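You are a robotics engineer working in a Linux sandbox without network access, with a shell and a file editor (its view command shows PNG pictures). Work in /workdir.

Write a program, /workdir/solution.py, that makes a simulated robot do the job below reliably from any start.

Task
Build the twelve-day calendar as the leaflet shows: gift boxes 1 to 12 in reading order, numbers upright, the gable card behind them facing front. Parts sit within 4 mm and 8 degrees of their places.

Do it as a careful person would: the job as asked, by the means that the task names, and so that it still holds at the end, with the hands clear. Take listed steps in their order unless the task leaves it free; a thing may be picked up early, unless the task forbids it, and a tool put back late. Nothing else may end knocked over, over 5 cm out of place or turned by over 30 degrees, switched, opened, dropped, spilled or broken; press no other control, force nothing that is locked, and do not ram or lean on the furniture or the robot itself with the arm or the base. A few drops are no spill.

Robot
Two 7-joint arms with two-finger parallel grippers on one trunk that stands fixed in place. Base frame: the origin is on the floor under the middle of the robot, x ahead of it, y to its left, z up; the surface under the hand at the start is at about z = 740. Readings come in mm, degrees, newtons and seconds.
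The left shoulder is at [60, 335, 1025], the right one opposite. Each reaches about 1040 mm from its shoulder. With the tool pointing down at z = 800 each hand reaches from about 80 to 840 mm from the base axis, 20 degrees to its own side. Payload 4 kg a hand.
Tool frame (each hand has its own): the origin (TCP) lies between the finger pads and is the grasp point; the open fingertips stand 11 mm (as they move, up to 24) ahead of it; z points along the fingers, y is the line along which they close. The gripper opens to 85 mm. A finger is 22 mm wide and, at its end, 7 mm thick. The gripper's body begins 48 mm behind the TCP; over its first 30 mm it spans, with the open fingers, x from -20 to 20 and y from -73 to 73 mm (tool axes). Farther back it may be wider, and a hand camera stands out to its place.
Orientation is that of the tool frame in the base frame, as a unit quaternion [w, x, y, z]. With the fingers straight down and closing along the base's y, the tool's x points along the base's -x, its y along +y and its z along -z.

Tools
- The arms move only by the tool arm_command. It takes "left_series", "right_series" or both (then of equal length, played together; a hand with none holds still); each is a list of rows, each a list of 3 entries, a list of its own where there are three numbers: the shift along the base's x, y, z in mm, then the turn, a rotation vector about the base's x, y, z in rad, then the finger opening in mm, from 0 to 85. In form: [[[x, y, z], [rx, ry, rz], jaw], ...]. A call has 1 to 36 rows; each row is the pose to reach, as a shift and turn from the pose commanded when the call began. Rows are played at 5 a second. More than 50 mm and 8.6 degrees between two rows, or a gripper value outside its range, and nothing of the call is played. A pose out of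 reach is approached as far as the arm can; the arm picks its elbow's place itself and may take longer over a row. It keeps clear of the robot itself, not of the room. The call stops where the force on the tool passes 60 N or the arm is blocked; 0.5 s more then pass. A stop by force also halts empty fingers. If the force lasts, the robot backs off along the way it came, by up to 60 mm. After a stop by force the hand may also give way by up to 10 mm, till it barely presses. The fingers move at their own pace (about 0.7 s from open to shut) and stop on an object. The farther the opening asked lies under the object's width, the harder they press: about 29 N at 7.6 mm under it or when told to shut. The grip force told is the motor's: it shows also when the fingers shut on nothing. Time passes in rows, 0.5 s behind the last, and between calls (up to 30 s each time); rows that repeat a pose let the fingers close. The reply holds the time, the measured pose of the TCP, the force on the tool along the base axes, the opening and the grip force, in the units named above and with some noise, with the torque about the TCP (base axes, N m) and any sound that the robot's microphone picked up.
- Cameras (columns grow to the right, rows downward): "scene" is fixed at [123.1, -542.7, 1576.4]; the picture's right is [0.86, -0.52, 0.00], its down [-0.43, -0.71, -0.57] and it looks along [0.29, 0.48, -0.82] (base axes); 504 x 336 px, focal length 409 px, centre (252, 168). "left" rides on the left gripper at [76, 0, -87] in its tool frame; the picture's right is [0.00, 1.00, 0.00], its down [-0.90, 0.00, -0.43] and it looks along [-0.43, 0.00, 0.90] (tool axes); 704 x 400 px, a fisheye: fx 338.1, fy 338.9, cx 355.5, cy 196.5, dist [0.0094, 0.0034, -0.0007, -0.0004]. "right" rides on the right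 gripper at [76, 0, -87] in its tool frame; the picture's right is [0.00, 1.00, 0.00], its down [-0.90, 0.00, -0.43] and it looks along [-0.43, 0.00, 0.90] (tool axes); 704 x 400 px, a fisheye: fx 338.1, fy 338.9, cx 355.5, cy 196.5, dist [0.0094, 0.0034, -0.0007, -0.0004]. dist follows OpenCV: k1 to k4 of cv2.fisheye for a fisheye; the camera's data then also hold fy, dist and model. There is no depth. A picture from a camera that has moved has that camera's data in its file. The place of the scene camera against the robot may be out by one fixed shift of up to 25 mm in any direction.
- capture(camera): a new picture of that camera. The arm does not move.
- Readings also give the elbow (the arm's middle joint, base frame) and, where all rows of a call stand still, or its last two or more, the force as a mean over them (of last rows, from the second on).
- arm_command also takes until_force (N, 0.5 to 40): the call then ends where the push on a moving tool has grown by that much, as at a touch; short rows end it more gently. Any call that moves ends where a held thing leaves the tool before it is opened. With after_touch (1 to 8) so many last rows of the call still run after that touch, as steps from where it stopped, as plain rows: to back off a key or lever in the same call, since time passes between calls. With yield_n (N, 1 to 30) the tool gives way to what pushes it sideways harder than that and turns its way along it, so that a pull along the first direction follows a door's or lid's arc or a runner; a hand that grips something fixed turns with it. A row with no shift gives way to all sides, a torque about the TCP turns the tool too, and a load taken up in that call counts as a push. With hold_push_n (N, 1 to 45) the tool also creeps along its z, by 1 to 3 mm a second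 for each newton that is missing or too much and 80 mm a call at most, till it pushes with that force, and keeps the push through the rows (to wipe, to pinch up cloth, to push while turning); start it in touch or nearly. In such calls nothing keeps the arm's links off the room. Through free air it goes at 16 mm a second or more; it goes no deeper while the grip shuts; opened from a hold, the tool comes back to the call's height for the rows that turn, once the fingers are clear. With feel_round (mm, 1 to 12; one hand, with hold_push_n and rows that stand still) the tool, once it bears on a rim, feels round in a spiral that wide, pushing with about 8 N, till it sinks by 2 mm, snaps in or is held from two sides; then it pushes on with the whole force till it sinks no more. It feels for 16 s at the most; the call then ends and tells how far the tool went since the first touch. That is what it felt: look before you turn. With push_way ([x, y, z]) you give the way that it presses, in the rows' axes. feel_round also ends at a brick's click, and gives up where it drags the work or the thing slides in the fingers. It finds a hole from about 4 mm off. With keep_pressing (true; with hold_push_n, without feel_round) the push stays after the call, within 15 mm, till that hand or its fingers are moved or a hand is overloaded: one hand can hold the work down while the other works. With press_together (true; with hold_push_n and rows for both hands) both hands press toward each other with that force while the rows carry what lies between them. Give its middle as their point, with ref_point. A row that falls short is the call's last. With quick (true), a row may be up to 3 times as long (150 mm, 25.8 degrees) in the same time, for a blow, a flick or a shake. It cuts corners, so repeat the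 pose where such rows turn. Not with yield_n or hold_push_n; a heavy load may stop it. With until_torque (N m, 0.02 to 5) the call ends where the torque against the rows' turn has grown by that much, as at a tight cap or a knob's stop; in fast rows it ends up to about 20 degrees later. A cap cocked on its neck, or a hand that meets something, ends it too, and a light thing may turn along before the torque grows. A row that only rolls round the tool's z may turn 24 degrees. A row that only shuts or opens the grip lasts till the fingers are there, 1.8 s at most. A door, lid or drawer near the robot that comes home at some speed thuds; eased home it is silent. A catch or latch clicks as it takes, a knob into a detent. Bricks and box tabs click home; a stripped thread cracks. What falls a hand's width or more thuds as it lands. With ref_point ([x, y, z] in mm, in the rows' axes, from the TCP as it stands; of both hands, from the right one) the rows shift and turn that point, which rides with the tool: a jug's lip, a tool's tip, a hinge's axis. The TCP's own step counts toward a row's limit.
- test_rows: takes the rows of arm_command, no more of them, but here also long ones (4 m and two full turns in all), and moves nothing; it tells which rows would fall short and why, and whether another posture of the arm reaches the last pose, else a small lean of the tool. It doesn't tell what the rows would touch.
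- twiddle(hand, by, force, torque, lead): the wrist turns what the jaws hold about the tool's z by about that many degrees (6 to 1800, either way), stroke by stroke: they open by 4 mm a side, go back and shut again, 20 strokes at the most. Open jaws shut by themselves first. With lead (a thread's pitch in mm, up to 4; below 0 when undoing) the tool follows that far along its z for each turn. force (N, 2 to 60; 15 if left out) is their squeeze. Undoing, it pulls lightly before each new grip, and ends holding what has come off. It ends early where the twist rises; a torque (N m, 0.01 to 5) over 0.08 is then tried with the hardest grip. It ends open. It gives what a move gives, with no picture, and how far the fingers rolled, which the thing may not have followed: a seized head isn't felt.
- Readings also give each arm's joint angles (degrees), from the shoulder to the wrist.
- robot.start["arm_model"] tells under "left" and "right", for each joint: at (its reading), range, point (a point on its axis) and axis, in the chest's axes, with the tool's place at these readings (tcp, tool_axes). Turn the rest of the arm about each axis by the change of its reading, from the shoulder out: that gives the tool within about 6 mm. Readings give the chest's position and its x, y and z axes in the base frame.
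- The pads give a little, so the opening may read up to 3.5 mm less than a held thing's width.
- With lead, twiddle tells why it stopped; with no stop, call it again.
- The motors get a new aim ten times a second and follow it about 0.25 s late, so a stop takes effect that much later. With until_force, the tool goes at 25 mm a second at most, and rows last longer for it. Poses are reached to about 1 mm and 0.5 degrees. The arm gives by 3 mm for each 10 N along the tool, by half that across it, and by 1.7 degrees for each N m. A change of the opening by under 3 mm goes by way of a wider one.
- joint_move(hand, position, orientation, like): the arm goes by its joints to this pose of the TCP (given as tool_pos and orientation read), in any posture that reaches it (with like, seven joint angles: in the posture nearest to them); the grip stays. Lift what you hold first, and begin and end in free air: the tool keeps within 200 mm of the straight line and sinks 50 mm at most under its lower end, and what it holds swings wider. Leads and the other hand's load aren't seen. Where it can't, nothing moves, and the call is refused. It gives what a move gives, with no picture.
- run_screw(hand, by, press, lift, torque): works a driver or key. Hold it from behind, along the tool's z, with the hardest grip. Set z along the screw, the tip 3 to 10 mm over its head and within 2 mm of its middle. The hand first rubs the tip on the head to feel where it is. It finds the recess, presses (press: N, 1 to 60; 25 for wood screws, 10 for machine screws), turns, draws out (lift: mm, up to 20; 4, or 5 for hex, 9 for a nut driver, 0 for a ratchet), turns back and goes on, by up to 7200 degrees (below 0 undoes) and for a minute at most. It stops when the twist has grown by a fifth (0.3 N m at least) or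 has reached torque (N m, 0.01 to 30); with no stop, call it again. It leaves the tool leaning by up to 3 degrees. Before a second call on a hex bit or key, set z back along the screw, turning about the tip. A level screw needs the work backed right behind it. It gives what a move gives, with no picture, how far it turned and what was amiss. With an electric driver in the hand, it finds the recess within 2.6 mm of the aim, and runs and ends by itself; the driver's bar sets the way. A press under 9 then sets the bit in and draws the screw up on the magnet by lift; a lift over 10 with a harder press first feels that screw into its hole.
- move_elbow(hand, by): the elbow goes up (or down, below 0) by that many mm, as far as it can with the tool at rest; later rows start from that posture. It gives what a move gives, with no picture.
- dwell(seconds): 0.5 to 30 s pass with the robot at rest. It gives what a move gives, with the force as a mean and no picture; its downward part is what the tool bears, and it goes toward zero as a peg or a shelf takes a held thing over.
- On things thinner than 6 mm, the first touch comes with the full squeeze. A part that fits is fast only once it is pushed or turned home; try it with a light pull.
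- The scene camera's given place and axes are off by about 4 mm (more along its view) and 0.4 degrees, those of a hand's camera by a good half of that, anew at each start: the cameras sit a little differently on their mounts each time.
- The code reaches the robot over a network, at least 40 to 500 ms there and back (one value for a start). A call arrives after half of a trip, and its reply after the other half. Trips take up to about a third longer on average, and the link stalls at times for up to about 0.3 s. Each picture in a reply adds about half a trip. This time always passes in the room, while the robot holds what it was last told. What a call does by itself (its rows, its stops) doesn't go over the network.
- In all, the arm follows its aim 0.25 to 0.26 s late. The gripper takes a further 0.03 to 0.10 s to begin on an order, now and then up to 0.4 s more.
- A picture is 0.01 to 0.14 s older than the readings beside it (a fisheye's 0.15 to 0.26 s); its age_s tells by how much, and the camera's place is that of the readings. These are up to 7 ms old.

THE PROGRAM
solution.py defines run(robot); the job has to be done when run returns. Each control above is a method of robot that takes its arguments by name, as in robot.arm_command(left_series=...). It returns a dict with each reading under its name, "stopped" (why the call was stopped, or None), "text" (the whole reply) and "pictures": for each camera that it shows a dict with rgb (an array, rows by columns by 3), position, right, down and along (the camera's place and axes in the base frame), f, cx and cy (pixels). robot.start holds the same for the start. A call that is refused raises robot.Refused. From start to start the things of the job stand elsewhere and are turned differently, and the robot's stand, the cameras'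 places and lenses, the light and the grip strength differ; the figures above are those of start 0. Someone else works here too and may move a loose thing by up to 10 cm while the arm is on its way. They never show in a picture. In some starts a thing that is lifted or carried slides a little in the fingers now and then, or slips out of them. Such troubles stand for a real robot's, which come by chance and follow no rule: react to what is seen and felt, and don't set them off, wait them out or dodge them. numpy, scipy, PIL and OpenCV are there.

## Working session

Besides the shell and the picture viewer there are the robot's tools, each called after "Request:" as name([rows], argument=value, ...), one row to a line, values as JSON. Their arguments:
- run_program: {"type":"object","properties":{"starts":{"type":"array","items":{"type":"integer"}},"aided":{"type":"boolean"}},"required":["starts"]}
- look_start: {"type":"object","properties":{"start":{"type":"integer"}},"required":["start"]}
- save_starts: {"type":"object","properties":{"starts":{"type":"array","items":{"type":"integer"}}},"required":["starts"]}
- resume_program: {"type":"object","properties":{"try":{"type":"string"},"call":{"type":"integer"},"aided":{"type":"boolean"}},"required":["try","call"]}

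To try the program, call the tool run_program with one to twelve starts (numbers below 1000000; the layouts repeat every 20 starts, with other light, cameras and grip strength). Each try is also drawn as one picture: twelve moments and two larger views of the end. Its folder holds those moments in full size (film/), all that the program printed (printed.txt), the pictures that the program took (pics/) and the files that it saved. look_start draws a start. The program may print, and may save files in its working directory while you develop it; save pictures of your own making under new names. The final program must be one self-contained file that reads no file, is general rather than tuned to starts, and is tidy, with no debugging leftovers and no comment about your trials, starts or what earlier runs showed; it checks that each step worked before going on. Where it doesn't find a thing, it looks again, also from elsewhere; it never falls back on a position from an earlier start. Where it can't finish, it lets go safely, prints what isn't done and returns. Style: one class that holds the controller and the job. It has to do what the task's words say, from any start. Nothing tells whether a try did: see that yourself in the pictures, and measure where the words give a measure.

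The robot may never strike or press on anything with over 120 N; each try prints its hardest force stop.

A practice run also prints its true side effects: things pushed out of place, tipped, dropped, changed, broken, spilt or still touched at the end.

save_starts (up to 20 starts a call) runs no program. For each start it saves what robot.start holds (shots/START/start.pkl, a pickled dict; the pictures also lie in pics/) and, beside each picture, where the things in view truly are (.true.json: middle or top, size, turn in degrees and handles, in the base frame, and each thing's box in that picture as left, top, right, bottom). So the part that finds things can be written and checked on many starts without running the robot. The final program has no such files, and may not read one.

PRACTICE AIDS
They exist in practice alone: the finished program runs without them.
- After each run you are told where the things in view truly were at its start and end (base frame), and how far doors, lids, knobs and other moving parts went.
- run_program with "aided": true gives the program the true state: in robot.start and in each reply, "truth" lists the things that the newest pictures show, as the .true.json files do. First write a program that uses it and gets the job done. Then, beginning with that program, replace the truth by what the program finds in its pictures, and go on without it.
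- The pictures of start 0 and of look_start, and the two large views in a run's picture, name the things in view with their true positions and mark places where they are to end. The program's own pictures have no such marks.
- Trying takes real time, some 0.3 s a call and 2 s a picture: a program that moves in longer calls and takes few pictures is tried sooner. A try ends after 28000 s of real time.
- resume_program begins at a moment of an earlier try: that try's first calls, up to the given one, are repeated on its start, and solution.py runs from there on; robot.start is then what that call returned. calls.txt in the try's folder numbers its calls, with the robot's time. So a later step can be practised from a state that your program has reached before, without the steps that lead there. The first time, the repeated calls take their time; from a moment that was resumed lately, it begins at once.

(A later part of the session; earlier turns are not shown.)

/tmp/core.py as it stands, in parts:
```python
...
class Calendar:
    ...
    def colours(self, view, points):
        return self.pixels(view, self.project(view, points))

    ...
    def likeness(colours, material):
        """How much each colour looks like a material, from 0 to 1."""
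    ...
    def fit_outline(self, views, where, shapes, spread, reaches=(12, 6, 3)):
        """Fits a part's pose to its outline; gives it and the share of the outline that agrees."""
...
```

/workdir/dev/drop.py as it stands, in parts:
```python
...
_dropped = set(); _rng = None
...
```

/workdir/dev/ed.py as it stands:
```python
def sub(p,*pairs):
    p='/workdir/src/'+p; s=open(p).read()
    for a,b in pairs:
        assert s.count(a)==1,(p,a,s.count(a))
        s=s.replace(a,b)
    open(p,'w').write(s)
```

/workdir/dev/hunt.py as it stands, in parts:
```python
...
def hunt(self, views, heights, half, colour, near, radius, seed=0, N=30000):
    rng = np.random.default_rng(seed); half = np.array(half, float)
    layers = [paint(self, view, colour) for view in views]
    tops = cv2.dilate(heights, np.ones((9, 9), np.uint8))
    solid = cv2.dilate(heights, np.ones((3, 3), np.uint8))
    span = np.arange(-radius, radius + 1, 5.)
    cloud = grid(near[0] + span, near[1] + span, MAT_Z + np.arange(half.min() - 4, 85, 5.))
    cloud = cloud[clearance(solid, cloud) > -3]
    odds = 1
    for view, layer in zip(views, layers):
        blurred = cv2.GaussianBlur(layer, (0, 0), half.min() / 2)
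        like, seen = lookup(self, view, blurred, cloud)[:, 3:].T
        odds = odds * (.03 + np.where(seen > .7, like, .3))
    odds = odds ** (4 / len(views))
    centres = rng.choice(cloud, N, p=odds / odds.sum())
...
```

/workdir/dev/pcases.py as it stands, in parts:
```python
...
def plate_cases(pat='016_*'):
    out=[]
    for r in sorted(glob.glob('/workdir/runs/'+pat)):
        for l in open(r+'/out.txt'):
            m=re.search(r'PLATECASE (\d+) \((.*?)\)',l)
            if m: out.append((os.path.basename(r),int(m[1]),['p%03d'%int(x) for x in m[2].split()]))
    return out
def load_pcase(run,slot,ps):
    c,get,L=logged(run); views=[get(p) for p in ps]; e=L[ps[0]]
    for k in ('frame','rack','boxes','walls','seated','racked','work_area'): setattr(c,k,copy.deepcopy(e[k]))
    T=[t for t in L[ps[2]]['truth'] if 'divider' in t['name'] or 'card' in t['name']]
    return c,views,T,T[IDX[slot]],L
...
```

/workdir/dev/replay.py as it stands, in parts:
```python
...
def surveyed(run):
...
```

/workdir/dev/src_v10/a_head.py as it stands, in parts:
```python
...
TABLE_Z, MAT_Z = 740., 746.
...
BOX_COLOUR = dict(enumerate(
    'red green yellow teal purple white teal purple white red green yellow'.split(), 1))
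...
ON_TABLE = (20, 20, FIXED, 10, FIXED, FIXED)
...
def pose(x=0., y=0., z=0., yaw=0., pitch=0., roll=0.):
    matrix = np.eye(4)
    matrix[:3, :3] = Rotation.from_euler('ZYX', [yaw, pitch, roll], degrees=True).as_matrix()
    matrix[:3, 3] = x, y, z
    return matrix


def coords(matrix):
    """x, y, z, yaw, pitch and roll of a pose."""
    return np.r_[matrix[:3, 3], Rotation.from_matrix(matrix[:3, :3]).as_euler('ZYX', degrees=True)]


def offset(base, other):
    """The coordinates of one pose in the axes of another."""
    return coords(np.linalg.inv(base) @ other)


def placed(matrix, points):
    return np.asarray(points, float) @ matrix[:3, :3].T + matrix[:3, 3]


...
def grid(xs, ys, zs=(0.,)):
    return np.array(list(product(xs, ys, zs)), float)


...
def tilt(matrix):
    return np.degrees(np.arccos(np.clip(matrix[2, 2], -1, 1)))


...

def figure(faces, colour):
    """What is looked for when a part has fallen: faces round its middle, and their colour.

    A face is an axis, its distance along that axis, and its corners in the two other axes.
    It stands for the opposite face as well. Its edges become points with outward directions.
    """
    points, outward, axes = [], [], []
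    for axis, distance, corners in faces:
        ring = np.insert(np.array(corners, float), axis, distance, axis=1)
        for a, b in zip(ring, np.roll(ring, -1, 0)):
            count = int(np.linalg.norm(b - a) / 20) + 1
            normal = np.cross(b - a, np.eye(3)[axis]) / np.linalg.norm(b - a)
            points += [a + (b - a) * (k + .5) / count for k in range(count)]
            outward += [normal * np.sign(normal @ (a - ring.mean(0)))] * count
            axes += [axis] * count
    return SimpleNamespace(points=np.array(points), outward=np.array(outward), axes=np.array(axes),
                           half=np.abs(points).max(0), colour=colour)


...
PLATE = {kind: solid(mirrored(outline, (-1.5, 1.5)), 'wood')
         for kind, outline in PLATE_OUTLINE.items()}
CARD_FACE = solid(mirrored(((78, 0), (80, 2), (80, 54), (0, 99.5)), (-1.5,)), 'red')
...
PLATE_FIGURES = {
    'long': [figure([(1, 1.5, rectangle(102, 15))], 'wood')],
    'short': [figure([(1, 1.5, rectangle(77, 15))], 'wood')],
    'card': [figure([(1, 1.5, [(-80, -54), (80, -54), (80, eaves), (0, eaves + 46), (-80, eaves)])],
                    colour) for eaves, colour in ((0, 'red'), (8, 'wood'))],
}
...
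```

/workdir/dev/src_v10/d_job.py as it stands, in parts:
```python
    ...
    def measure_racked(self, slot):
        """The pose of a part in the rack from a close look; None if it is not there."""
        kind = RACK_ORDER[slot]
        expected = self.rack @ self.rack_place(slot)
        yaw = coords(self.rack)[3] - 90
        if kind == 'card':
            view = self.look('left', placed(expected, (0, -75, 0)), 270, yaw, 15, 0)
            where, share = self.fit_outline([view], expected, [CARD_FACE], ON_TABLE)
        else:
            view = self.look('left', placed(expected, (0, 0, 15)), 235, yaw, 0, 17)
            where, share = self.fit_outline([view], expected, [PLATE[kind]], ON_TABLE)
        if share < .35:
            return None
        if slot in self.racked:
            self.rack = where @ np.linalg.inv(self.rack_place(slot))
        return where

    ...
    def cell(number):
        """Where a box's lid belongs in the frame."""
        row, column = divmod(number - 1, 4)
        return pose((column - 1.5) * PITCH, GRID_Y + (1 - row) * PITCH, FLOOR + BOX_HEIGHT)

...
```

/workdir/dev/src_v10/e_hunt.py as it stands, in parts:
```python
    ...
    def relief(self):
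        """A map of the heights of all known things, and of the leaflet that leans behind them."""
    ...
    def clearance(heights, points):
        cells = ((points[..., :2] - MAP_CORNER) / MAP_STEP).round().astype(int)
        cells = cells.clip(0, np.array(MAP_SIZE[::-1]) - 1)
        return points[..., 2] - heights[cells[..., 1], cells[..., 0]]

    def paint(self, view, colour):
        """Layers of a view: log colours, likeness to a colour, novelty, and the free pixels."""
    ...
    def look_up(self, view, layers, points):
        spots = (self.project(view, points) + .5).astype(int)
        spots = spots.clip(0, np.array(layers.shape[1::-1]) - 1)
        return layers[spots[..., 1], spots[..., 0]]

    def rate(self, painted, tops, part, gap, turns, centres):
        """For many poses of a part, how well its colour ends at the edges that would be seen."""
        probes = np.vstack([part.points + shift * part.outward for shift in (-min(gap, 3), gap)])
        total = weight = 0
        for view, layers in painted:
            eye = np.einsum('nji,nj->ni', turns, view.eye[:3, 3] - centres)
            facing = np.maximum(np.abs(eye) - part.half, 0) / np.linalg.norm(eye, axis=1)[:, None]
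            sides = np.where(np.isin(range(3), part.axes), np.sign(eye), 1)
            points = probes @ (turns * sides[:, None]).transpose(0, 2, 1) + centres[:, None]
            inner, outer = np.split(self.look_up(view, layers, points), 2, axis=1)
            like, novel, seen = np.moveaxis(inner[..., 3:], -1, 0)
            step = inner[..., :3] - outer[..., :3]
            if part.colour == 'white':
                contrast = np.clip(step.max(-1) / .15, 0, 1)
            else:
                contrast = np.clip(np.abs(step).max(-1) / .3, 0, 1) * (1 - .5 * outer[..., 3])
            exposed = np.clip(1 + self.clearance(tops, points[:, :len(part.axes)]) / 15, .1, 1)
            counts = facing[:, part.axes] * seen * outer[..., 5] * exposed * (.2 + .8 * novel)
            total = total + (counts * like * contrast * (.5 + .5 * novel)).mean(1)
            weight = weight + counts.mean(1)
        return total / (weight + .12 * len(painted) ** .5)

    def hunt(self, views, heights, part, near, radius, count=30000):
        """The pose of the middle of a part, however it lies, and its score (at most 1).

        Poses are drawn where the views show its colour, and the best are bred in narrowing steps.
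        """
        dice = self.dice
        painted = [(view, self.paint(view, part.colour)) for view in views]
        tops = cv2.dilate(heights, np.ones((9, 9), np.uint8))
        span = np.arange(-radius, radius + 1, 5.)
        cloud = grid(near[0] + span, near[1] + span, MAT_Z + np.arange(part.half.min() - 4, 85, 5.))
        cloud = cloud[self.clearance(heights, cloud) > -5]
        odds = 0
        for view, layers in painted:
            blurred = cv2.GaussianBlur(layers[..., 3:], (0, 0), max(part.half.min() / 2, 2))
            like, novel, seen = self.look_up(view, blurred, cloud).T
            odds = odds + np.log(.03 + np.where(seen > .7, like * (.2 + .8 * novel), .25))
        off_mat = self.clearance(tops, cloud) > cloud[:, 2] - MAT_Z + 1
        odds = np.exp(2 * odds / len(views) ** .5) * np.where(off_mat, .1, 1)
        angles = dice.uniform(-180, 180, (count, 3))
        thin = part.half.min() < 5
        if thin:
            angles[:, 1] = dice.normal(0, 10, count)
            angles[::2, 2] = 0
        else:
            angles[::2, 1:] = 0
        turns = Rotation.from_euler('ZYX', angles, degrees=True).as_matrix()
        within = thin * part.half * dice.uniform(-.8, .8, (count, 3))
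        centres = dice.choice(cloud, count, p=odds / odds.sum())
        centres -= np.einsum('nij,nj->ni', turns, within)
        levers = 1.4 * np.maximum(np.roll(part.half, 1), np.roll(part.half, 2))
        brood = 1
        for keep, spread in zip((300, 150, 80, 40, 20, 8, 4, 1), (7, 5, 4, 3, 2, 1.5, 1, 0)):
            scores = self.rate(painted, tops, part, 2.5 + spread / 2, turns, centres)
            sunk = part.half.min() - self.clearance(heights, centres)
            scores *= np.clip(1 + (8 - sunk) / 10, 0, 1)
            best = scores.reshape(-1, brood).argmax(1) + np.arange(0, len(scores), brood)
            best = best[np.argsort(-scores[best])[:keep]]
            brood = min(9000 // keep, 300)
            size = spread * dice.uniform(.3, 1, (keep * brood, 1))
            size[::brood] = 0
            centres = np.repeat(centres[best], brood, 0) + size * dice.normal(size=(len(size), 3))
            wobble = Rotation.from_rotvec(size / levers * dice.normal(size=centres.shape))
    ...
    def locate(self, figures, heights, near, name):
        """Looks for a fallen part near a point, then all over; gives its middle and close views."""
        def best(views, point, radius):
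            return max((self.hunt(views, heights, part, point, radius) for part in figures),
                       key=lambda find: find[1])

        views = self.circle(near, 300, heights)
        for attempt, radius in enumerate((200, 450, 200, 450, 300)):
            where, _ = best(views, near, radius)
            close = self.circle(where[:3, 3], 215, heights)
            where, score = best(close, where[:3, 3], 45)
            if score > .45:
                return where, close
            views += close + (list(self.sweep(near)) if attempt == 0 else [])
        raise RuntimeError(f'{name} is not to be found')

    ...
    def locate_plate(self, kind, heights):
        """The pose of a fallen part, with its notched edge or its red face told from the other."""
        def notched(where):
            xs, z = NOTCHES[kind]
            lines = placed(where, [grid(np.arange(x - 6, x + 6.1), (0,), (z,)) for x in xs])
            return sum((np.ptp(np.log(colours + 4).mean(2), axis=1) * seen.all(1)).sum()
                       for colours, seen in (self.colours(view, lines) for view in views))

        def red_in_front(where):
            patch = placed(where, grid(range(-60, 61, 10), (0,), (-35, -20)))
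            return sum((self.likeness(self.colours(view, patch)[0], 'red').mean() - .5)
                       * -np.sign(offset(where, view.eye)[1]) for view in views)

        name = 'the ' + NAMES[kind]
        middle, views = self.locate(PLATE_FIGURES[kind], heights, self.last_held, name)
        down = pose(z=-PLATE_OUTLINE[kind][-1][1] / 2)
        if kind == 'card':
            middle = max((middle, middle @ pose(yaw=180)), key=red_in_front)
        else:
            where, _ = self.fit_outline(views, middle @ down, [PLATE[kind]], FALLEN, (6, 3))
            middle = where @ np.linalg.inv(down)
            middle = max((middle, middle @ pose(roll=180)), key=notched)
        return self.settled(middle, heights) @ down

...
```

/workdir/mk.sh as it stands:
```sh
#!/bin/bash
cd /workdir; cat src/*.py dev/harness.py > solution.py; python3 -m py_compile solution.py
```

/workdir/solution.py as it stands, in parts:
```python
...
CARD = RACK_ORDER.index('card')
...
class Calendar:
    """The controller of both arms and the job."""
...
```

```bash
cd /workdir/dev; python3 - <<'E'
from ed import sub
sub('a_head.py',
('''def figure(faces, colour):
    """What is looked for when a part has fallen: faces round its middle, and their colour.

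    A face is an axis, its distance along that axis, and its corners in the two other axes.
    It stands for the opposite face as well. Its edges become points with outward directions.
    """''','''def figure(faces, colour, side=0):
    """What is looked for when a part has fallen: faces round its middle, and their colour.

    A face is an axis, its distance along that axis, and its corners in the two other axes.
    It stands for the opposite face as well, unless a side of the y axis is given.
    Its edges become points with outward directions.
    """'''),
('''half=np.abs(points).max(0), colour=colour)''','''half=np.abs(points).max(0), colour=colour, side=side)'''),
('''                    colour) for eaves, colour in ((0, 'red'), (8, 'wood'))],''',
 '''                    colour, side) for eaves, colour, side in ((0, 'red', -1), (8, 'wood', 1))],'''))
sub('e_hunt.py',
('''    def rate(self, painted, tops, part, gap, turns, centres):
        """For many poses of a part, how well its colour ends at the edges that would be seen."""
        probes = np.vstack([part.points + shift * part.outward for shift in (-min(gap, 3), gap)])
        total = weight = 0
        for view, layers in painted:
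            eye = np.einsum('nji,nj->ni', turns, view.eye[:3, 3] - centres)
            facing = np.maximum(np.abs(eye) - part.half, 0) / np.linalg.norm(eye, axis=1)[:, None]
''','''    def rate(self, views, painted, tops, gap, turns, centres):
        """For many poses of a part, how well its colour ends at the edges that would be seen."""
        total = weight = 0
        for (part, pictures), (k, view) in product(painted, enumerate(views)):
            probes = np.vstack([part.points + out * part.outward for out in (-min(gap, 3), gap)])
            eye = np.einsum('nji,nj->ni', turns, view.eye[:3, 3] - centres)
            facing = np.maximum(np.abs(eye) - part.half, 0) / np.linalg.norm(eye, axis=1)[:, None]
            facing[part.side * eye[:, 1] < 0] = 0
'''),
('np.split(self.look_up(view, layers, points), 2, axis=1)','np.split(self.look_up(view, pictures[k], points), 2, axis=1)'),
('''.12 * len(painted) ** .5)

    def hunt(self, views, heights, part, near, radius, count=30000):
''','''.12 * len(views) ** .5)

    def colour_odds(self, views, pictures, points, blur):
        """For points in the room, the odds that the views show a colour there; they sum to 1."""
        odds = 0
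        for view, layers in zip(views, pictures):
            blurred = cv2.GaussianBlur(layers[..., 3:], (0, 0), blur)
            like, novel, seen = self.look_up(view, blurred, points).T
            odds = odds + np.log(.03 + np.where(seen > .7, like * (.2 + .8 * novel), .25))
        return np.exp(2 * odds / len(views) ** .5)

    def hunt(self, views, heights, figures, near, radius):
'''),
('''        dice = self.dice
        painted = [(view, self.paint(view, part.colour)) for view in views]
''','''        dice, half, count = self.dice, figures[0].half, 30000 * len(figures) ** 2
        painted = [(part, [self.paint(view, part.colour) for view in views]) for part in figures]
'''),
('np.arange(part.half.min() - 4, 85, 5.)','np.arange(half.min() - 4, 85, 5.)'),
('''        odds = 0
        for view, layers in painted:
            blurred = cv2.GaussianBlur(layers[..., 3:], (0, 0), max(part.half.min() / 2, 2))
            like, novel, seen = self.look_up(view, blurred, cloud).T
            odds = odds + np.log(.03 + np.where(seen > .7, like * (.2 + .8 * novel), .25))
        off_mat = self.clearance(tops, cloud) > cloud[:, 2] - MAT_Z + 1
        odds = np.exp(2 * odds / len(views) ** .5) * np.where(off_mat, .1, 1)
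''','''        off_mat = self.clearance(tops, cloud) > cloud[:, 2] - MAT_Z + 1
        odds = np.array([self.colour_odds(views, pictures, cloud, max(half.min() / 2, 2))
                         for _, pictures in painted]) * np.where(off_mat, .1, 1)
        odds = (odds / odds.sum(1, keepdims=True)).sum(0)
'''),
('; they sum to 1."""','."""'),
('thin = part.half.min() < 5','thin = half.min() < 5'),
('within = thin * part.half *','within = thin * half *'),
('np.maximum(np.roll(part.half, 1), np.roll(part.half, 2))','np.maximum(np.roll(half, 1), np.roll(half, 2))'),
('self.rate(painted, tops, part, 2.5','self.rate(views, painted, tops, 2.5'),
('sunk = part.half.min()','sunk = half.min()'),
('''        def best(views, point, radius):
            return max((self.hunt(views, heights, part, point, radius) for part in figures),
                       key=lambda find: find[1])

''',''),
('best(views, near, radius)','self.hunt(views, heights, figures, near, radius)'),
('best(close, where[:3, 3], 45)','self.hunt(close, heights, figures, where[:3, 3], 45)'),
('''with its notched edge or its red face told from the other.''','''with a divider's notched edge told from the other.'''),
('''        def red_in_front(where):
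            patch = placed(where, grid(range(-60, 61, 10), (0,), (-35, -20)))
            return sum((self.likeness(self.colours(view, patch)[0], 'red').mean() - .5)
                       * -np.sign(offset(where, view.eye)[1]) for view in views)

''',''),
('''        if kind == 'card':
            middle = max((middle, middle @ pose(yaw=180)), key=red_in_front)
        else:
''','''        if kind != 'card':
'''))
sub('d_job.py',
('''            where, share = self.fit_outline([view], expected, [CARD_FACE], ON_TABLE)
''','''            shape, least = CARD_FACE, .6
'''),
('''            where, share = self.fit_outline([view], expected, [PLATE[kind]], ON_TABLE)
        if share < .35:
''','''            shape, least = PLATE[kind], .35
        where, share = self.fit_outline([view], expected, [shape], ON_TABLE)
        if share < least:
'''))
E
cat > t29.py <<'E'
from replay import *
from pcases import plate_cases,load_pcase
from multiprocessing import Pool
def one(a):
    run,slot,ps=a
    c,views,T,t,L=load_pcase(run,slot,ps); c.racked=set()
    if c.work_area is None: c.work_area=cv2.convexHull(np.float32([[300,-300],[300,400],[700,400],[700,-300]]))
    H=c.relief(); true=np.array(t['centre']); out=[]
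    for vs,near,r in ((views[:3],true+[40,60,0],200),(views[3:],true+[15,-15,0],45)):
        t0=time.time(); w,s=c.hunt(vs,H,PLATE_FIGURES['card'],near,r); out.append((len(vs),int(np.linalg.norm(w[:3,3]-true)),int(tilt(w)),round(float(s),2),int(time.time()-t0)))
    print(run,t['tilt'],out,flush=True)
c,get=surveyed('044_start152')
c.seated=set(BOX_COLOUR); c.boxes={n:c.frame@c.cell(n) for n in BOX_COLOUR}; c.racked=set(); c.walls|={(0,1),(0,2),(0,3),(1,1),(1,2)}
v=[get(n) for n in (373,376,378,380)]; close=[get(n) for n in (384,386,388,390)]
H=c.relief()
for vs,r in ((v,200),(close,45)):
    w,s=c.hunt(vs,H,PLATE_FIGURES['card'],np.array([660,240,800.]),r); print(coords(w),s)
for x in [a for a in plate_cases() if a[1]==5]:
    try: one(x)
    except Exception as e: print(x[0],repr(e))
E
time python3 t29.py
```

```text
[669.49 250.74 814.52 -91.83  11.39  -0.7 ] 0.5738868671277487
[668.54 251.17 815.87 -91.9   12.26  -0.01] 0.7702774174043558
016_start20 106 [(3, 3, 106, 0.76, 7), (4, 2, 105, 0.92, 9)]
016_start21 91 [(3, 1, 92, 0.63, 6), (4, 1, 90, 0.68, 9)]
016_start22 113 [(3, 7, 98, 0.58, 7), (4, 1, 112, 0.91, 10)]
016_start23 90 [(3, 11, 76, 0.52, 8), (4, 0, 89, 0.66, 10)]
016_start32 117 [(3, 2, 113, 0.77, 8), (4, 1, 117, 0.91, 11)]
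016_start33 117 [(3, 3, 114, 0.89, 8), (4, 1, 116, 0.91, 10)]
016_start34 118 [(3, 5, 119, 0.73, 8), (4, 9, 115, 0.75, 11)]
016_start35 90 [(3, 10, 79, 0.53, 8), (4, 0, 90, 0.65, 10)]
016_start36 89 [(3, 1, 86, 0.89, 8), (4, 0, 88, 0.92, 10)]
016_start37 58 [(3, 1, 57, 0.88, 7), (4, 1, 57, 0.9, 10)]
real	3m32.307s
user	2m57.868s
sys	0m32.759s
```

```bash
cd /workdir
./mk.sh; cat dev/drop.py >> solution.py; cat >> solution.py <<'E'
_DROP = {'s5'}
_rp = Calendar.recover_plate
def _rp_again(self, slot, place):
    r = _rp(self, slot, place)
    if self.load and slot == CARD and not getattr(_G, 'again', 0):
        _G.again = 1; _dropped.discard('s5')
    return r
Calendar.recover_plate = _rp_again
E
python3 -m py_compile solution.py
```

```text
(no output)
```

Request:
run_program(starts=[80,81,82,83,84,85,86,87,88,89,92,94], aided=true)

```text
start 80: the program ran to its end; ended at 847 s after 417 calls; force stops 0; side effects: none; picture: runs/045_start80/film.png
truly, at the start (base frame, mm): calendar frame middle [521.0, -61.0, 764.0], turned -89.0 degrees; long divider middle [500.0, 194.0, 773.0], turned -89.0 degrees; long divider middle [550.0, 195.0, 773.0], turned -89.0 degrees; short divider middle [350.0, 191.0, 773.0], turned -89.0 degrees; short divider middle [400.0, 192.0, 773.0], turned -89.0 degrees; short divider middle [450.0, 193.0, 773.0], turned -89.0 degrees; gable card middle [600.0, 195.0, 812.0], turned -89.0 degrees; gift box middle [599.0, -315.0, 769.0], turned -94.0 degrees; gift box middle [440.0, -397.0, 769.0], turned -89.0 degrees; gift box middle [367.0, -113.0, 769.0], turned 91.0 degrees; gift box middle [519.0, -316.0, 769.0], turned -90.0 degrees; gift box middle [353.0, -264.0, 769.0], turned -85.0 degrees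; gift box middle [438.0, -237.0, 769.0], turned -91.0 degrees; gift box middle [600.0, -395.0, 769.0], turned -176.0 degrees; gift box middle [520.0, -396.0, 769.0], turned -92.0 degrees; gift box middle [439.0, -317.0, 769.0], turned -87.0 degrees
truly, at the end (base frame, mm): calendar frame middle [521.0, -63.0, 764.0], turned -89.0 degrees; long divider middle [540.0, -62.0, 767.0], turned -89.0 degrees; long divider middle [490.0, -63.0, 767.0], turned -89.0 degrees; short divider middle [516.0, -112.0, 767.0], turned 1.0 degrees; short divider middle [515.0, -63.0, 767.0], turned -179.0 degrees; short divider middle [514.0, -13.0, 767.0], turned -179.0 degrees; gable card middle [598.0, -61.0, 806.0], turned -89.0 degrees; gift box middle [564.0, 12.0, 775.0], turned -89.0 degrees; gift box middle [563.0, -38.0, 775.0], turned -89.0 degrees; gift box middle [565.0, -86.0, 775.0], turned -89.0 degrees; gift box middle [567.0, -135.0, 775.0], turned -88.0 degrees; gift box middle [514.0, 11.0, 775.0], turned -89.0 degrees; gift box middle [514.0, -37.0, 775.0], turned -88.0 degrees; gift box middle [516.0, -87.0, 775.0], turned -89.0 degrees; gift box middle [516.0, -136.0, 775.0], turned -89.0 degrees; gift box middle [465.0, 9.0, 775.0], turned -88.0 degrees
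The calendar is built.

start 81: the program ran to its end; ended at 1096 s after 486 calls; force stops 0; side effects: none; picture: runs/045_start81/film.png
truly, at the start (base frame, mm): calendar frame middle [636.0, 125.0, 764.0], turned -89.0 degrees; long divider middle [615.0, 380.0, 773.0], turned -89.0 degrees; long divider middle [665.0, 381.0, 773.0], turned -89.0 degrees; short divider middle [465.0, 378.0, 773.0], turned -89.0 degrees; short divider middle [515.0, 378.0, 773.0], turned -89.0 degrees; short divider middle [565.0, 379.0, 773.0], turned -89.0 degrees; gable card middle [715.0, 382.0, 812.0], turned -89.0 degrees; gift box middle [727.0, -117.0, 769.0], turned 178.0 degrees; gift box middle [556.0, -211.0, 769.0], turned -89.0 degrees; gift box middle [466.0, 62.0, 769.0], turned 6.0 degrees; gift box middle [634.0, -130.0, 769.0], turned -90.0 degrees; gift box middle [485.0, -77.0, 769.0], turned 155.0 degrees; gift box middle [553.0, -51.0, 769.0], turned -91.0 degrees; gift box middle [716.0, -208.0, 769.0], turned -176.0 degrees; gift box middle [636.0, -210.0, 769.0], turned -92.0 degrees; gift box middle [554.0, -131.0, 769.0], turned -87.0 degrees
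truly, at the end (base frame, mm): calendar frame middle [636.0, 124.0, 764.0], turned -89.0 degrees; long divider middle [654.0, 124.0, 767.0], turned -89.0 degrees; long divider middle [605.0, 123.0, 767.0], turned -89.0 degrees; short divider middle [631.0, 74.0, 767.0], turned -178.0 degrees; short divider middle [630.0, 124.0, 767.0], turned -179.0 degrees; short divider middle [628.0, 173.0, 767.0], turned -179.0 degrees; gable card middle [713.0, 125.0, 806.0], turned -89.0 degrees; gift box middle [676.0, 198.0, 775.0], turned -89.0 degrees; gift box middle [677.0, 149.0, 775.0], turned -89.0 degrees; gift box middle [680.0, 100.0, 775.0], turned -88.0 degrees; gift box middle [679.0, 50.0, 775.0], turned -89.0 degrees; gift box middle [627.0, 197.0, 775.0], turned -89.0 degrees; gift box middle [630.0, 148.0, 775.0], turned -89.0 degrees; gift box middle [629.0, 99.0, 775.0], turned -89.0 degrees; gift box middle [632.0, 50.0, 775.0], turned -89.0 degrees; gift box middle [578.0, 196.0, 775.0], turned -89.0 degrees
Trouble: a part has slipped out of the fingers.
The calendar is built.

start 82: the program ran to its end; ended at 1394 s after 591 calls; force stops 0; side effects: none; picture: runs/045_start82/film.png
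truly, at the start (base frame, mm): calendar frame middle [623.0, 76.0, 764.0], turned -90.0 degrees; long divider middle [604.0, 331.0, 773.0], turned -90.0 degrees; long divider middle [654.0, 332.0, 773.0], turned -90.0 degrees; short divider middle [454.0, 330.0, 773.0], turned -90.0 degrees; short divider middle [504.0, 330.0, 773.0], turned -90.0 degrees; short divider middle [554.0, 331.0, 773.0], turned -90.0 degrees; gable card middle [704.0, 332.0, 812.0], turned -90.0 degrees; gift box middle [699.0, -178.0, 769.0], turned -95.0 degrees; gift box middle [541.0, -275.0, 769.0], turned -143.0 degrees; gift box middle [462.0, -6.0, 769.0], turned 62.0 degrees; gift box middle [619.0, -179.0, 769.0], turned -91.0 degrees; gift box middle [453.0, -125.0, 769.0], turned -86.0 degrees; gift box middle [538.0, -99.0, 769.0], turned -92.0 degrees; gift box middle [689.0, -256.0, 769.0], turned 24.0 degrees; gift box middle [619.0, -259.0, 769.0], turned -93.0 degrees; gift box middle [539.0, -179.0, 769.0], turned -88.0 degrees
truly, at the end (base frame, mm): calendar frame middle [622.0, 75.0, 764.0], turned -89.0 degrees; long divider middle [640.0, 76.0, 767.0], turned -89.0 degrees; long divider middle [592.0, 75.0, 767.0], turned -89.0 degrees; short divider middle [617.0, 27.0, 767.0], turned -179.0 degrees; short divider middle [616.0, 75.0, 767.0], turned -179.0 degrees; short divider middle [615.0, 124.0, 767.0], turned -179.0 degrees; gable card middle [698.0, 76.0, 806.0], turned -89.0 degrees; gift box middle [663.0, 150.0, 775.0], turned -88.0 degrees; gift box middle [665.0, 101.0, 775.0], turned -89.0 degrees; gift box middle [665.0, 53.0, 775.0], turned -89.0 degrees; gift box middle [666.0, 2.0, 775.0], turned -89.0 degrees; gift box middle [615.0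, 148.0, 775.0], turned -89.0 degrees; gift box middle [615.0, 100.0, 775.0], turned -89.0 degrees; gift box middle [616.0, 52.0, 775.0], turned -90.0 degrees; gift box middle [617.0, 3.0, 775.0], turned -89.0 degrees; gift box middle [565.0, 149.0, 775.0], turned -89.0 degrees
Trouble: the gable card could not be set in.
The calendar is built.

start 83: the program ran to its end; ended at 923 s after 433 calls; force stops 0; side effects: none; picture: runs/045_start83/film.png
truly, at the start (base frame, mm): calendar frame middle [561.0, -53.0, 764.0], turned 103.0 degrees; long divider middle [569.0, 189.0, 773.0], turned -93.0 degrees; long divider middle [619.0, 187.0, 773.0], turned -93.0 degrees; short divider middle [420.0, 196.0, 773.0], turned -93.0 degrees; short divider middle [470.0, 194.0, 773.0], turned -93.0 degrees; short divider middle [520.0, 191.0, 773.0], turned -93.0 degrees; gable card middle [669.0, 184.0, 812.0], turned -93.0 degrees; gift box middle [636.0, -325.0, 769.0], turned -98.0 degrees; gift box middle [472.0, -397.0, 769.0], turned -93.0 degrees; gift box middle [400.0, -119.0, 769.0], turned 2.0 degrees; gift box middle [571.0, -313.0, 769.0], turned 1.0 degrees; gift box middle [394.0, -258.0, 769.0], turned -89.0 degrees; gift box middle [480.0, -237.0, 769.0], turned -95.0 degrees; gift box middle [632.0, -405.0, 769.0], turned -180.0 degrees; gift box middle [557.0, -382.0, 769.0], turned 132.0 degrees; gift box middle [479.0, -298.0, 769.0], turned 70.0 degrees
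truly, at the end (base frame, mm): calendar frame middle [561.0, -55.0, 764.0], turned 103.0 degrees; long divider middle [543.0, -59.0, 767.0], turned -77.0 degrees; long divider middle [590.0, -48.0, 767.0], turned -77.0 degrees; short divider middle [556.0, -6.0, 767.0], turned -167.0 degrees; short divider middle [566.0, -54.0, 767.0], turned -167.0 degrees; short divider middle [578.0, -102.0, 767.0], turned -167.0 degrees; gable card middle [486.0, -71.0, 806.0], turned 103.0 degrees; gift box middle [534.0, -136.0, 775.0], turned 103.0 degrees; gift box middle [524.0, -90.0, 775.0], turned 103.0 degrees; gift box middle [512.0, -41.0, 775.0], turned 103.0 degrees; gift box middle [502.0, 7.0, 775.0], turned 104.0 degrees; gift box middle [583.0, -125.0, 775.0], turned 104.0 degrees; gift box middle [572.0, -78.0, 775.0], turned 103.0 degrees; gift box middle [561.0, -31.0, 775.0], turned 101.0 degrees; gift box middle [551.0, 18.0, 775.0], turned 102.0 degrees; gift box middle [630.0, -113.0, 775.0], turned 103.0 degrees
The calendar is built.

start 84: the program ran to its end; ended at 1058 s after 457 calls; force stops 0; side effects: none; picture: runs/045_start84/film.png
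truly, at the start (base frame, mm): calendar frame middle [532.0, 9.0, 764.0], turned 164.0 degrees; long divider middle [517.0, 281.0, 773.0], turned -91.0 degrees; long divider middle [567.0, 281.0, 773.0], turned -91.0 degrees; short divider middle [367.0, 284.0, 773.0], turned -91.0 degrees; short divider middle [417.0, 283.0, 773.0], turned -91.0 degrees; short divider middle [467.0, 282.0, 773.0], turned -91.0 degrees; gable card middle [617.0, 280.0, 812.0], turned -91.0 degrees; gift box middle [600.0, -230.0, 769.0], turned -96.0 degrees; gift box middle [439.0, -308.0, 769.0], turned -91.0 degrees; gift box middle [369.0, -109.0, 769.0], turned 88.0 degrees; gift box middle [520.0, -229.0, 769.0], turned -92.0 degrees; gift box middle [356.0, -171.0, 769.0], turned -87.0 degrees; gift box middle [441.0, -148.0, 769.0], turned -93.0 degrees; gift box middle [599.0, -310.0, 769.0], turned -178.0 degrees; gift box middle [519.0, -309.0, 769.0], turned -94.0 degrees; gift box middle [440.0, -228.0, 769.0], turned -89.0 degrees
truly, at the end (base frame, mm): calendar frame middle [532.0, 7.0, 764.0], turned 164.0 degrees; long divider middle [527.0, -11.0, 767.0], turned 164.0 degrees; long divider middle [541.0, 36.0, 767.0], turned 164.0 degrees; short divider middle [487.0, 26.0, 767.0], turned -106.0 degrees; short divider middle [533.0, 13.0, 767.0], turned -106.0 degrees; short divider middle [581.0, -1.0, 767.0], turned -106.0 degrees; gable card middle [511.0, -67.0, 806.0], turned 164.0 degrees; gift box middle [591.0, -55.0, 775.0], turned 164.0 degrees; gift box middle [544.0, -42.0, 775.0], turned 165.0 degrees; gift box middle [497.0, -28.0, 775.0], turned 164.0 degrees; gift box middle [449.0, -14.0, 775.0], turned 164.0 degrees; gift box middle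 [604.0, -7.0, 775.0], turned 164.0 degrees; gift box middle [557.0, 5.0, 775.0], turned 165.0 degrees; gift box middle [510.0, 18.0, 775.0], turned 162.0 degrees; gift box middle [464.0, 32.0, 775.0], turned 164.0 degrees; gift box middle [617.0, 42.0, 775.0], turned 164.0 degrees
The calendar is built.

start 85: the program ran to its end; ended at 803 s after 431 calls; force stops 0; side effects: none; picture: runs/045_start85/film.png
truly, at the start (base frame, mm): calendar frame middle [583.0, -14.0, 764.0], turned -89.0 degrees; long divider middle [561.0, 241.0, 773.0], turned -89.0 degrees; long divider middle [611.0, 242.0, 773.0], turned -89.0 degrees; short divider middle [411.0, 237.0, 773.0], turned -89.0 degrees; short divider middle [461.0, 239.0, 773.0], turned -89.0 degrees; short divider middle [511.0, 240.0, 773.0], turned -89.0 degrees; gable card middle [661.0, 243.0, 812.0], turned -89.0 degrees; gift box middle [663.0, -267.0, 769.0], turned -94.0 degrees; gift box middle [505.0, -351.0, 769.0], turned -89.0 degrees; gift box middle [413.0, -78.0, 769.0], turned 6.0 degrees; gift box middle [568.0, -259.0, 769.0], turned -124.0 degrees; gift box middle [417.0, -218.0, 769.0], turned -85.0 degrees; gift box middle [501.0, -191.0, 769.0], turned -91.0 degrees; gift box middle [665.0, -347.0, 769.0], turned -176.0 degrees; gift box middle [585.0, -349.0, 769.0], turned -92.0 degrees; gift box middle [503.0, -271.0, 769.0], turned -87.0 degrees
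truly, at the end (base frame, mm): calendar frame middle [579.0, -14.0, 764.0], turned -89.0 degrees; long divider middle [598.0, -13.0, 767.0], turned -89.0 degrees; long divider middle [549.0, -15.0, 767.0], turned -89.0 degrees; short divider middle [574.0, -63.0, 767.0], turned -178.0 degrees; short divider middle [574.0, -14.0, 767.0], turned -179.0 degrees; short divider middle [572.0, 35.0, 767.0], turned -179.0 degrees; gable card middle [656.0, -11.0, 806.0], turned -89.0 degrees; gift box middle [620.0, 61.0, 775.0], turned -88.0 degrees; gift box middle [622.0, 13.0, 775.0], turned -89.0 degrees; gift box middle [623.0, -37.0, 775.0], turned -89.0 degrees; gift box middle [625.0, -85.0, 775.0], turned -88.0 degrees; gift box middle [573.0, 60.0, 775.0], turned -88.0 degrees; gift box middle [573.0, 9.0, 775.0], turned -88.0 degrees; gift box middle [575.0, -39.0, 775.0], turned -89.0 degrees; gift box middle [576.0, -87.0, 775.0], turned -89.0 degrees; gift box middle [523.0, 59.0, 775.0], turned -88.0 degrees
The calendar is built.

start 86: the program ran to its end; ended at 951 s after 461 calls; force stops 0; side effects: none; picture: runs/045_start86/film.png
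truly, at the start (base frame, mm): calendar frame middle [577.0, 68.0, 764.0], turned -92.0 degrees; long divider middle [568.0, 323.0, 773.0], turned -92.0 degrees; long divider middle [618.0, 322.0, 773.0], turned -92.0 degrees; short divider middle [418.0, 327.0, 773.0], turned -92.0 degrees; short divider middle [468.0, 326.0, 773.0], turned -92.0 degrees; short divider middle [518.0, 325.0, 773.0], turned -92.0 degrees; gable card middle [668.0, 321.0, 812.0], turned -92.0 degrees; gift box middle [644.0, -189.0, 769.0], turned -97.0 degrees; gift box middle [482.0, -264.0, 769.0], turned -92.0 degrees; gift box middle [402.0, -20.0, 769.0], turned 76.0 degrees; gift box middle [564.0, -187.0, 769.0], turned -93.0 degrees; gift box middle [401.0, -127.0, 769.0], turned -88.0 degrees; gift box middle [486.0, -105.0, 769.0], turned -94.0 degrees; gift box middle [642.0, -269.0, 769.0], turned -179.0 degrees; gift box middle [547.0, -253.0, 769.0], turned -55.0 degrees; gift box middle [484.0, -184.0, 769.0], turned -90.0 degrees
truly, at the end (base frame, mm): calendar frame middle [575.0, 67.0, 764.0], turned -91.0 degrees; long divider middle [593.0, 67.0, 767.0], turned -91.0 degrees; long divider middle [545.0, 68.0, 767.0], turned -91.0 degrees; short divider middle [568.0, 19.0, 767.0], turned 179.0 degrees; short divider middle [569.0, 68.0, 767.0], turned 179.0 degrees; short divider middle [570.0, 117.0, 767.0], turned 179.0 degrees; gable card middle [652.0, 66.0, 806.0], turned -91.0 degrees; gift box middle [620.0, 140.0, 775.0], turned -91.0 degrees; gift box middle [618.0, 91.0, 775.0], turned -92.0 degrees; gift box middle [617.0, 42.0, 775.0], turned -92.0 degrees; gift box middle [616.0, -7.0, 775.0], turned -91.0 degrees; gift box middle [571.0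, 141.0, 775.0], turned -91.0 degrees; gift box middle [570.0, 92.0, 775.0], turned -93.0 degrees; gift box middle [568.0, 43.0, 775.0], turned -91.0 degrees; gift box middle [567.0, -6.0, 775.0], turned -89.0 degrees; gift box middle [522.0, 143.0, 775.0], turned -92.0 degrees
The calendar is built.

start 87: the program did not end by itself; ended at 714 s after 393 calls; force stops 0; side effects: none; picture: runs/045_start87/film.png
truly, at the start (base frame, mm): calendar frame middle [577.0, -85.0, 764.0], turned -88.0 degrees; long divider middle [552.0, 170.0, 773.0], turned -88.0 degrees; long divider middle [602.0, 171.0, 773.0], turned -88.0 degrees; short divider middle [402.0, 165.0, 773.0], turned -88.0 degrees; short divider middle [452.0, 166.0, 773.0], turned -88.0 degrees; short divider middle [502.0, 168.0, 773.0], turned -88.0 degrees; gable card middle [652.0, 173.0, 812.0], turned -88.0 degrees; gift box middle [659.0, -337.0, 769.0], turned -93.0 degrees; gift box middle [502.0, -422.0, 769.0], turned -88.0 degrees; gift box middle [407.0, -185.0, 769.0], turned -19.0 degrees; gift box middle [579.0, -340.0, 769.0], turned -89.0 degrees; gift box middle [412.0, -290.0, 769.0], turned -84.0 degrees; gift box middle [496.0, -262.0, 769.0], turned -90.0 degrees; gift box middle [662.0, -417.0, 769.0], turned -175.0 degrees; gift box middle [582.0, -420.0, 769.0], turned -91.0 degrees; gift box middle [510.0, -340.0, 769.0], turned 87.0 degrees
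truly, at the end (base frame, mm): calendar frame middle [576.0, -87.0, 764.0], turned -88.0 degrees; long divider middle [595.0, -86.0, 767.0], turned -88.0 degrees; long divider middle [546.0, -87.0, 767.0], turned -88.0 degrees; short divider middle [572.0, -135.0, 767.0], turned 2.0 degrees; short divider middle [571.0, -86.0, 767.0], turned -178.0 degrees; short divider middle [569.0, -38.0, 767.0], turned -178.0 degrees; gable card middle [698.0, -57.0, 766.0], turned -91.0 degrees; gift box middle [618.0, -10.0, 775.0], turned -88.0 degrees; gift box middle [619.0, -62.0, 775.0], turned -88.0 degrees; gift box middle [620.0, -109.0, 775.0], turned -88.0 degrees; gift box middle [623.0, -157.0, 775.0], turned -88.0 degrees; gift box middle [568.0, -12.0, 775.0], turned -88.0 degrees; gift box middle [570.0, -63.0, 775.0], turned -88.0 degrees; gift box middle [571.0, -111.0, 775.0], turned -89.0 degrees; gift box middle [574.0, -161.0, 775.0], turned -88.0 degrees; gift box middle [519.0, -15.0, 775.0], turned -90.0 degrees

start 88: the program did not end by itself; ended at 685 s after 381 calls; force stops 0; side effects: none; picture: runs/045_start88/film.png
truly, at the start (base frame, mm): calendar frame middle [622.0, 21.0, 764.0], turned -89.0 degrees; long divider middle [601.0, 276.0, 773.0], turned -89.0 degrees; long divider middle [651.0, 277.0, 773.0], turned -89.0 degrees; short divider middle [451.0, 273.0, 773.0], turned -89.0 degrees; short divider middle [501.0, 274.0, 773.0], turned -89.0 degrees; short divider middle [551.0, 275.0, 773.0], turned -89.0 degrees; gable card middle [701.0, 278.0, 812.0], turned -89.0 degrees; gift box middle [693.0, -237.0, 769.0], turned 154.0 degrees; gift box middle [543.0, -315.0, 769.0], turned -89.0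 degrees; gift box middle [445.0, -107.0, 769.0], turned -170.0 degrees; gift box middle [621.0, -234.0, 769.0], turned -90.0 degrees; gift box middle [455.0, -182.0, 769.0], turned -85.0 degrees; gift box middle [540.0, -155.0, 769.0], turned -91.0 degrees; gift box middle [703.0, -312.0, 769.0], turned -176.0 degrees; gift box middle [608.0, -330.0, 769.0], turned -137.0 degrees; gift box middle [541.0, -235.0, 769.0], turned -87.0 degrees
truly, at the end (base frame, mm): calendar frame middle [621.0, 18.0, 764.0], turned -89.0 degrees; long divider middle [639.0, 19.0, 767.0], turned -89.0 degrees; long divider middle [590.0, 18.0, 767.0], turned -89.0 degrees; short divider middle [616.0, -30.0, 767.0], turned -179.0 degrees; short divider middle [615.0, 19.0, 767.0], turned -179.0 degrees; short divider middle [613.0, 67.0, 767.0], turned -179.0 degrees; gable card middle [701.0, 275.0, 812.0], turned -89.0 degrees; gift box middle [663.0, 93.0, 775.0], turned -89.0 degrees; gift box middle [664.0, -5.0, 775.0], turned -89.0 degrees; gift box middle [665.0, -54.0, 775.0], turned -88.0 degrees; gift box middle [612.0, 91.0, 775.0], turned -89.0 degrees; gift box middle [615.0, 43.0, 775.0], turned -87.0 degrees; gift box middle [616.0, -5.0, 775.0], turned -87.0 degrees; gift box middle [616.0, -54.0, 775.0], turned -88.0 degrees; gift box middle [565.0, 90.0, 775.0], turned -89.0 degrees; gift box middle [565.0, 42.0, 775.0], turned -90.0 degrees
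Trouble: a part has slipped out of the fingers.

start 89: the program did not end by itself; ended at 631 s after 339 calls; force stops 0; side effects: none; picture: runs/045_start89/film.png
truly, at the start (base frame, mm): calendar frame middle [564.0, 58.0, 764.0], turned 2.0 degrees; long divider middle [546.0, 261.0, 773.0], turned -88.0 degrees; long divider middle [596.0, 262.0, 773.0], turned -88.0 degrees; short divider middle [396.0, 255.0, 773.0], turned -88.0 degrees; short divider middle [446.0, 257.0, 773.0], turned -88.0 degrees; short divider middle [496.0, 259.0, 773.0], turned -88.0 degrees; gable card middle [646.0, 264.0, 812.0], turned -88.0 degrees; gift box middle [654.0, -246.0, 769.0], turned -93.0 degrees; gift box middle [497.0, -332.0, 769.0], turned -88.0 degrees; gift box middle [391.0, -87.0, 769.0], turned -42.0 degrees; gift box middle [574.0, -249.0, 769.0], turned -89.0 degrees; gift box middle [407.0, -200.0, 769.0], turned -84.0 degrees; gift box middle [491.0, -172.0, 769.0], turned -90.0 degrees; gift box middle [657.0, -326.0, 769.0], turned -175.0 degrees; gift box middle [577.0, -329.0, 769.0], turned -91.0 degrees; gift box middle [494.0, -252.0, 769.0], turned -86.0 degrees
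truly, at the end (base frame, mm): calendar frame middle [564.0, 61.0, 764.0], turned 3.0 degrees; long divider middle [563.0, 79.0, 767.0], turned -177.0 degrees; long divider middle [565.0, 31.0, 767.0], turned -177.0 degrees; short divider middle [613.0, 57.0, 767.0], turned -87.0 degrees; short divider middle [565.0, 55.0, 767.0], turned -87.0 degrees; short divider middle [515.0, 53.0, 767.0], turned -87.0 degrees; gable card middle [679.0, 257.0, 761.0], turned -57.0 degrees; gift box middle [489.0, 101.0, 775.0], turned 3.0 degrees; gift box middle [537.0, 104.0, 775.0], turned 3.0 degrees; gift box middle [586.0, 105.0, 775.0], turned 3.0 degrees; gift box middle [636.0, 109.0, 775.0], turned 3.0 degrees; gift box middle [491.0, 51.0, 775.0], turned 3.0 degrees; gift box middle [540.0, 53.0, 775.0], turned 4.0 degrees; gift box middle [589.0, 57.0, 775.0], turned 4.0 degrees; gift box middle [637.0, 60.0, 775.0], turned 3.0 degrees; gift box middle [494.0, 3.0, 775.0], turned 3.0 degrees

start 92: the program ran to its end; ended at 998 s after 426 calls; force stops 0; side effects: none; picture: runs/045_start92/film.png
truly, at the start (base frame, mm): calendar frame middle [581.0, 73.0, 764.0], turned -92.0 degrees; long divider middle [573.0, 328.0, 773.0], turned -92.0 degrees; long divider middle [623.0, 327.0, 773.0], turned -92.0 degrees; short divider middle [423.0, 333.0, 773.0], turned -92.0 degrees; short divider middle [473.0, 331.0, 773.0], turned -92.0 degrees; short divider middle [523.0, 330.0, 773.0], turned -92.0 degrees; gable card middle [672.0, 326.0, 812.0], turned -92.0 degrees; gift box middle [648.0, -184.0, 769.0], turned -97.0 degrees; gift box middle [473.0, -251.0, 769.0], turned 11.0 degrees; gift box middle [406.0, -9.0,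 769.0], turned -11.0 degrees; gift box middle [568.0, -182.0, 769.0], turned -93.0 degrees; gift box middle [405.0, -122.0, 769.0], turned -88.0 degrees; gift box middle [471.0, -82.0, 769.0], turned -178.0 degrees; gift box middle [646.0, -264.0, 769.0], turned -179.0 degrees; gift box middle [566.0, -262.0, 769.0], turned -95.0 degrees; gift box middle [488.0, -180.0, 769.0], turned -90.0 degrees
truly, at the end (base frame, mm): calendar frame middle [581.0, 72.0, 764.0], turned -91.0 degrees; long divider middle [599.0, 72.0, 767.0], turned -91.0 degrees; long divider middle [550.0, 73.0, 767.0], turned -91.0 degrees; short divider middle [574.0, 23.0, 767.0], turned 179.0 degrees; short divider middle [575.0, 72.0, 767.0], turned 179.0 degrees; short divider middle [576.0, 121.0, 767.0], turned 179.0 degrees; gable card middle [658.0, 71.0, 806.0], turned -91.0 degrees; gift box middle [625.0, 145.0, 775.0], turned -91.0 degrees; gift box middle [626.0, 95.0, 775.0], turned -91.0 degrees; gift box middle [624.0, 48.0, 775.0], turned -91.0 degrees; gift box middle [624.0, 0.0, 775.0], turned -91.0 degrees; gift box middle [575.0, 145.0, 775.0], turned -91.0 degrees; gift box middle [576.0, 97.0, 775.0], turned -89.0 degrees; gift box middle [575.0, 47.0, 775.0], turned -88.0 degrees; gift box middle [572.0, 0.0, 775.0], turned -91.0 degrees; gift box middle [527.0, 147.0, 775.0], turned -91.0 degrees
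The calendar is built.

start 94: the program ran to its end; ended at 775 s after 407 calls; force stops 0; side effects: none; picture: runs/045_start94/film.png
truly, at the start (base frame, mm): calendar frame middle [536.0, 38.0, 764.0], turned -99.0 degrees; long divider middle [525.0, 271.0, 773.0], turned -91.0 degrees; long divider middle [575.0, 271.0, 773.0], turned -91.0 degrees; short divider middle [375.0, 273.0, 773.0], turned -91.0 degrees; short divider middle [425.0, 273.0, 773.0], turned -91.0 degrees; short divider middle [475.0, 272.0, 773.0], turned -91.0 degrees; gable card middle [625.0, 270.0, 812.0], turned -91.0 degrees; gift box middle [596.0, -237.0, 769.0], turned 5.0 degrees; gift box middle [448.0, -318.0, 769.0], turned -91.0 degrees; gift box middle [360.0, -71.0, 769.0], turned 34.0 degrees; gift box middle [529.0, -239.0, 769.0], turned -92.0 degrees; gift box middle [352.0, -173.0, 769.0], turned -72.0 degrees; gift box middle [450.0, -158.0, 769.0], turned -93.0 degrees; gift box middle [608.0, -320.0, 769.0], turned -178.0 degrees; gift box middle [528.0, -319.0, 769.0], turned -94.0 degrees; gift box middle [449.0, -238.0, 769.0], turned -89.0 degrees
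truly, at the end (base frame, mm): calendar frame middle [536.0, 37.0, 764.0], turned -100.0 degrees; long divider middle [554.0, 34.0, 767.0], turned -100.0 degrees; long divider middle [506.0, 43.0, 767.0], turned -100.0 degrees; short divider middle [521.0, -10.0, 767.0], turned 170.0 degrees; short divider middle [530.0, 38.0, 767.0], turned 170.0 degrees; short divider middle [539.0, 87.0, 767.0], turned 170.0 degrees; gable card middle [612.0, 25.0, 806.0], turned -100.0 degrees; gift box middle [591.0, 104.0, 775.0], turned -100.0 degrees; gift box middle [582.0, 54.0, 775.0], turned -100.0 degrees; gift box middle [577.0, 6.0, 775.0], turned -100.0 degrees; gift box middle [567.0, -43.0, 775.0], turned -100.0 degrees; gift box middle [543.0, 112.0, 775.0], turned -100.0 degrees; gift box middle [534.0, 63.0, 775.0], turned -100.0 degrees; gift box middle [526.0, 14.0, 775.0], turned -100.0 degrees; gift box middle [518.0, -35.0, 775.0], turned -100.0 degrees; gift box middle [495.0, 120.0, 775.0], turned -100.0 degrees
The calendar is built.
```

```bash
cd /workdir; for s in 87 88 89; do echo == $s; ls runs/045_start$s | grep -v '^p[0-9]' | tr '\n' ' '; cat runs/045_start$s/printed.txt; tail -3 runs/045_start$s/calls.txt; grep -v " L ((" runs/045_start$s/out.txt | tail -7 | cut -c1-200; done; free -m; cat /sys/fs/cgroup/memory.max 2>/dev/null; cat /sys/fs/cgroup/memory.events 2>/dev/null
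```

```text
== 87
calls.txt film film.png log.pkl out.txt pics printed.txt solution.py 391 708.0 s arm_command
392 712.7 s arm_command
393 714.3 s joint_move
#356 625s   hunt 4 45 [653.4 -68.2 824.1 -89.3 13.3 -0.7] 0.65 TRUE gable card err [0.4 -0.2 2.1] tilt 13 yaw -89.00
#356 625s   locate_plate [652.5 -55.8 771.5 -89.3 13.3 -0.7] tilt 13.32
#361 644s   take recover_plate right [654.1 -79.7 872.7 -89.3 13.3 -0.7] 3 20 True 2.90
#362 645s FORCED DROP s5 row 0 of 3
#369 656s   fit_outline measure_racked [0.0 -0.0 0.0 -0.0 0.0 0.0] 0.00
#369 656s recover_plate 5 [0.0 77.5 6.0 0.0 0.0 0.0]
#382 682s   hunt 4 200 [698.1 -58.8 767.6 -91.7 -0.2 -114.7] 0.81 TRUE gable card err [0.1 -1.8 1.6] tilt 117 yaw -91.00
== 88
calls.txt film film.png log.pkl out.txt pics printed.txt solution.py Trouble: a part has slipped out of the fingers.
379 678.0 s arm_command
380 682.3 s arm_command
381 684.6 s joint_move
#345 603s   fit_outline see_box_at [-0.6 0.3 0.0 -0.2 0.0 0.0] 0.96
#345 603s set_plate 5 [0.0 77.5 6.0 0.0 0.0 0.0]
#350 611s   fit_outline measure_racked [-0.5 -1.0 0.0 0.0 0.0 0.0] 0.89
#356 622s FORCED DROP s5 row 0 of 8
#360 629s   fit_outline measure_racked [2.9 2.6 0.0 0.0 0.0 0.0] 0.46
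#360 629s recover_plate 5 [0.0 77.5 6.0 0.0 0.0 0.0]
#370 651s   hunt 4 200 [701.3 275.0 810.5 -88.9 -2.4 -3.9] 0.50 TRUE gable card err [0.3 -0.0 -1.5] tilt 3 yaw -89.00
== 89
calls.txt film film.png log.pkl out.txt pics printed.txt solution.py 337 624.4 s capture
338 628.4 s arm_command
339 630.6 s joint_move
#314 583s   fit_outline track_frame [-0.1 -0.0 0.0 -0.0 0.0 0.0] 0.97
#314 583s   fit_outline see_box_at [0.1 0.7 0.0 -1.2 0.0 0.0] 1.00
#314 583s set_plate 5 [0.0 77.5 6.0 0.0 0.0 0.0]
#319 592s   fit_outline measure_racked [0.5 -0.8 0.0 0.1 0.0 0.0] 0.88
#325 603s FORCED DROP s5 row 3 of 13
#329 608s   fit_outline measure_racked [4.3 -2.6 0.0 3.1 0.0 0.0] 0.06
#329 608s recover_plate 5 [0.0 77.5 6.0 0.0 0.0 0.0]
               total        used        free      shared  buff/cache   available
Mem:            3984         380        3173          13         675        3604
Swap:              0           0           0
```

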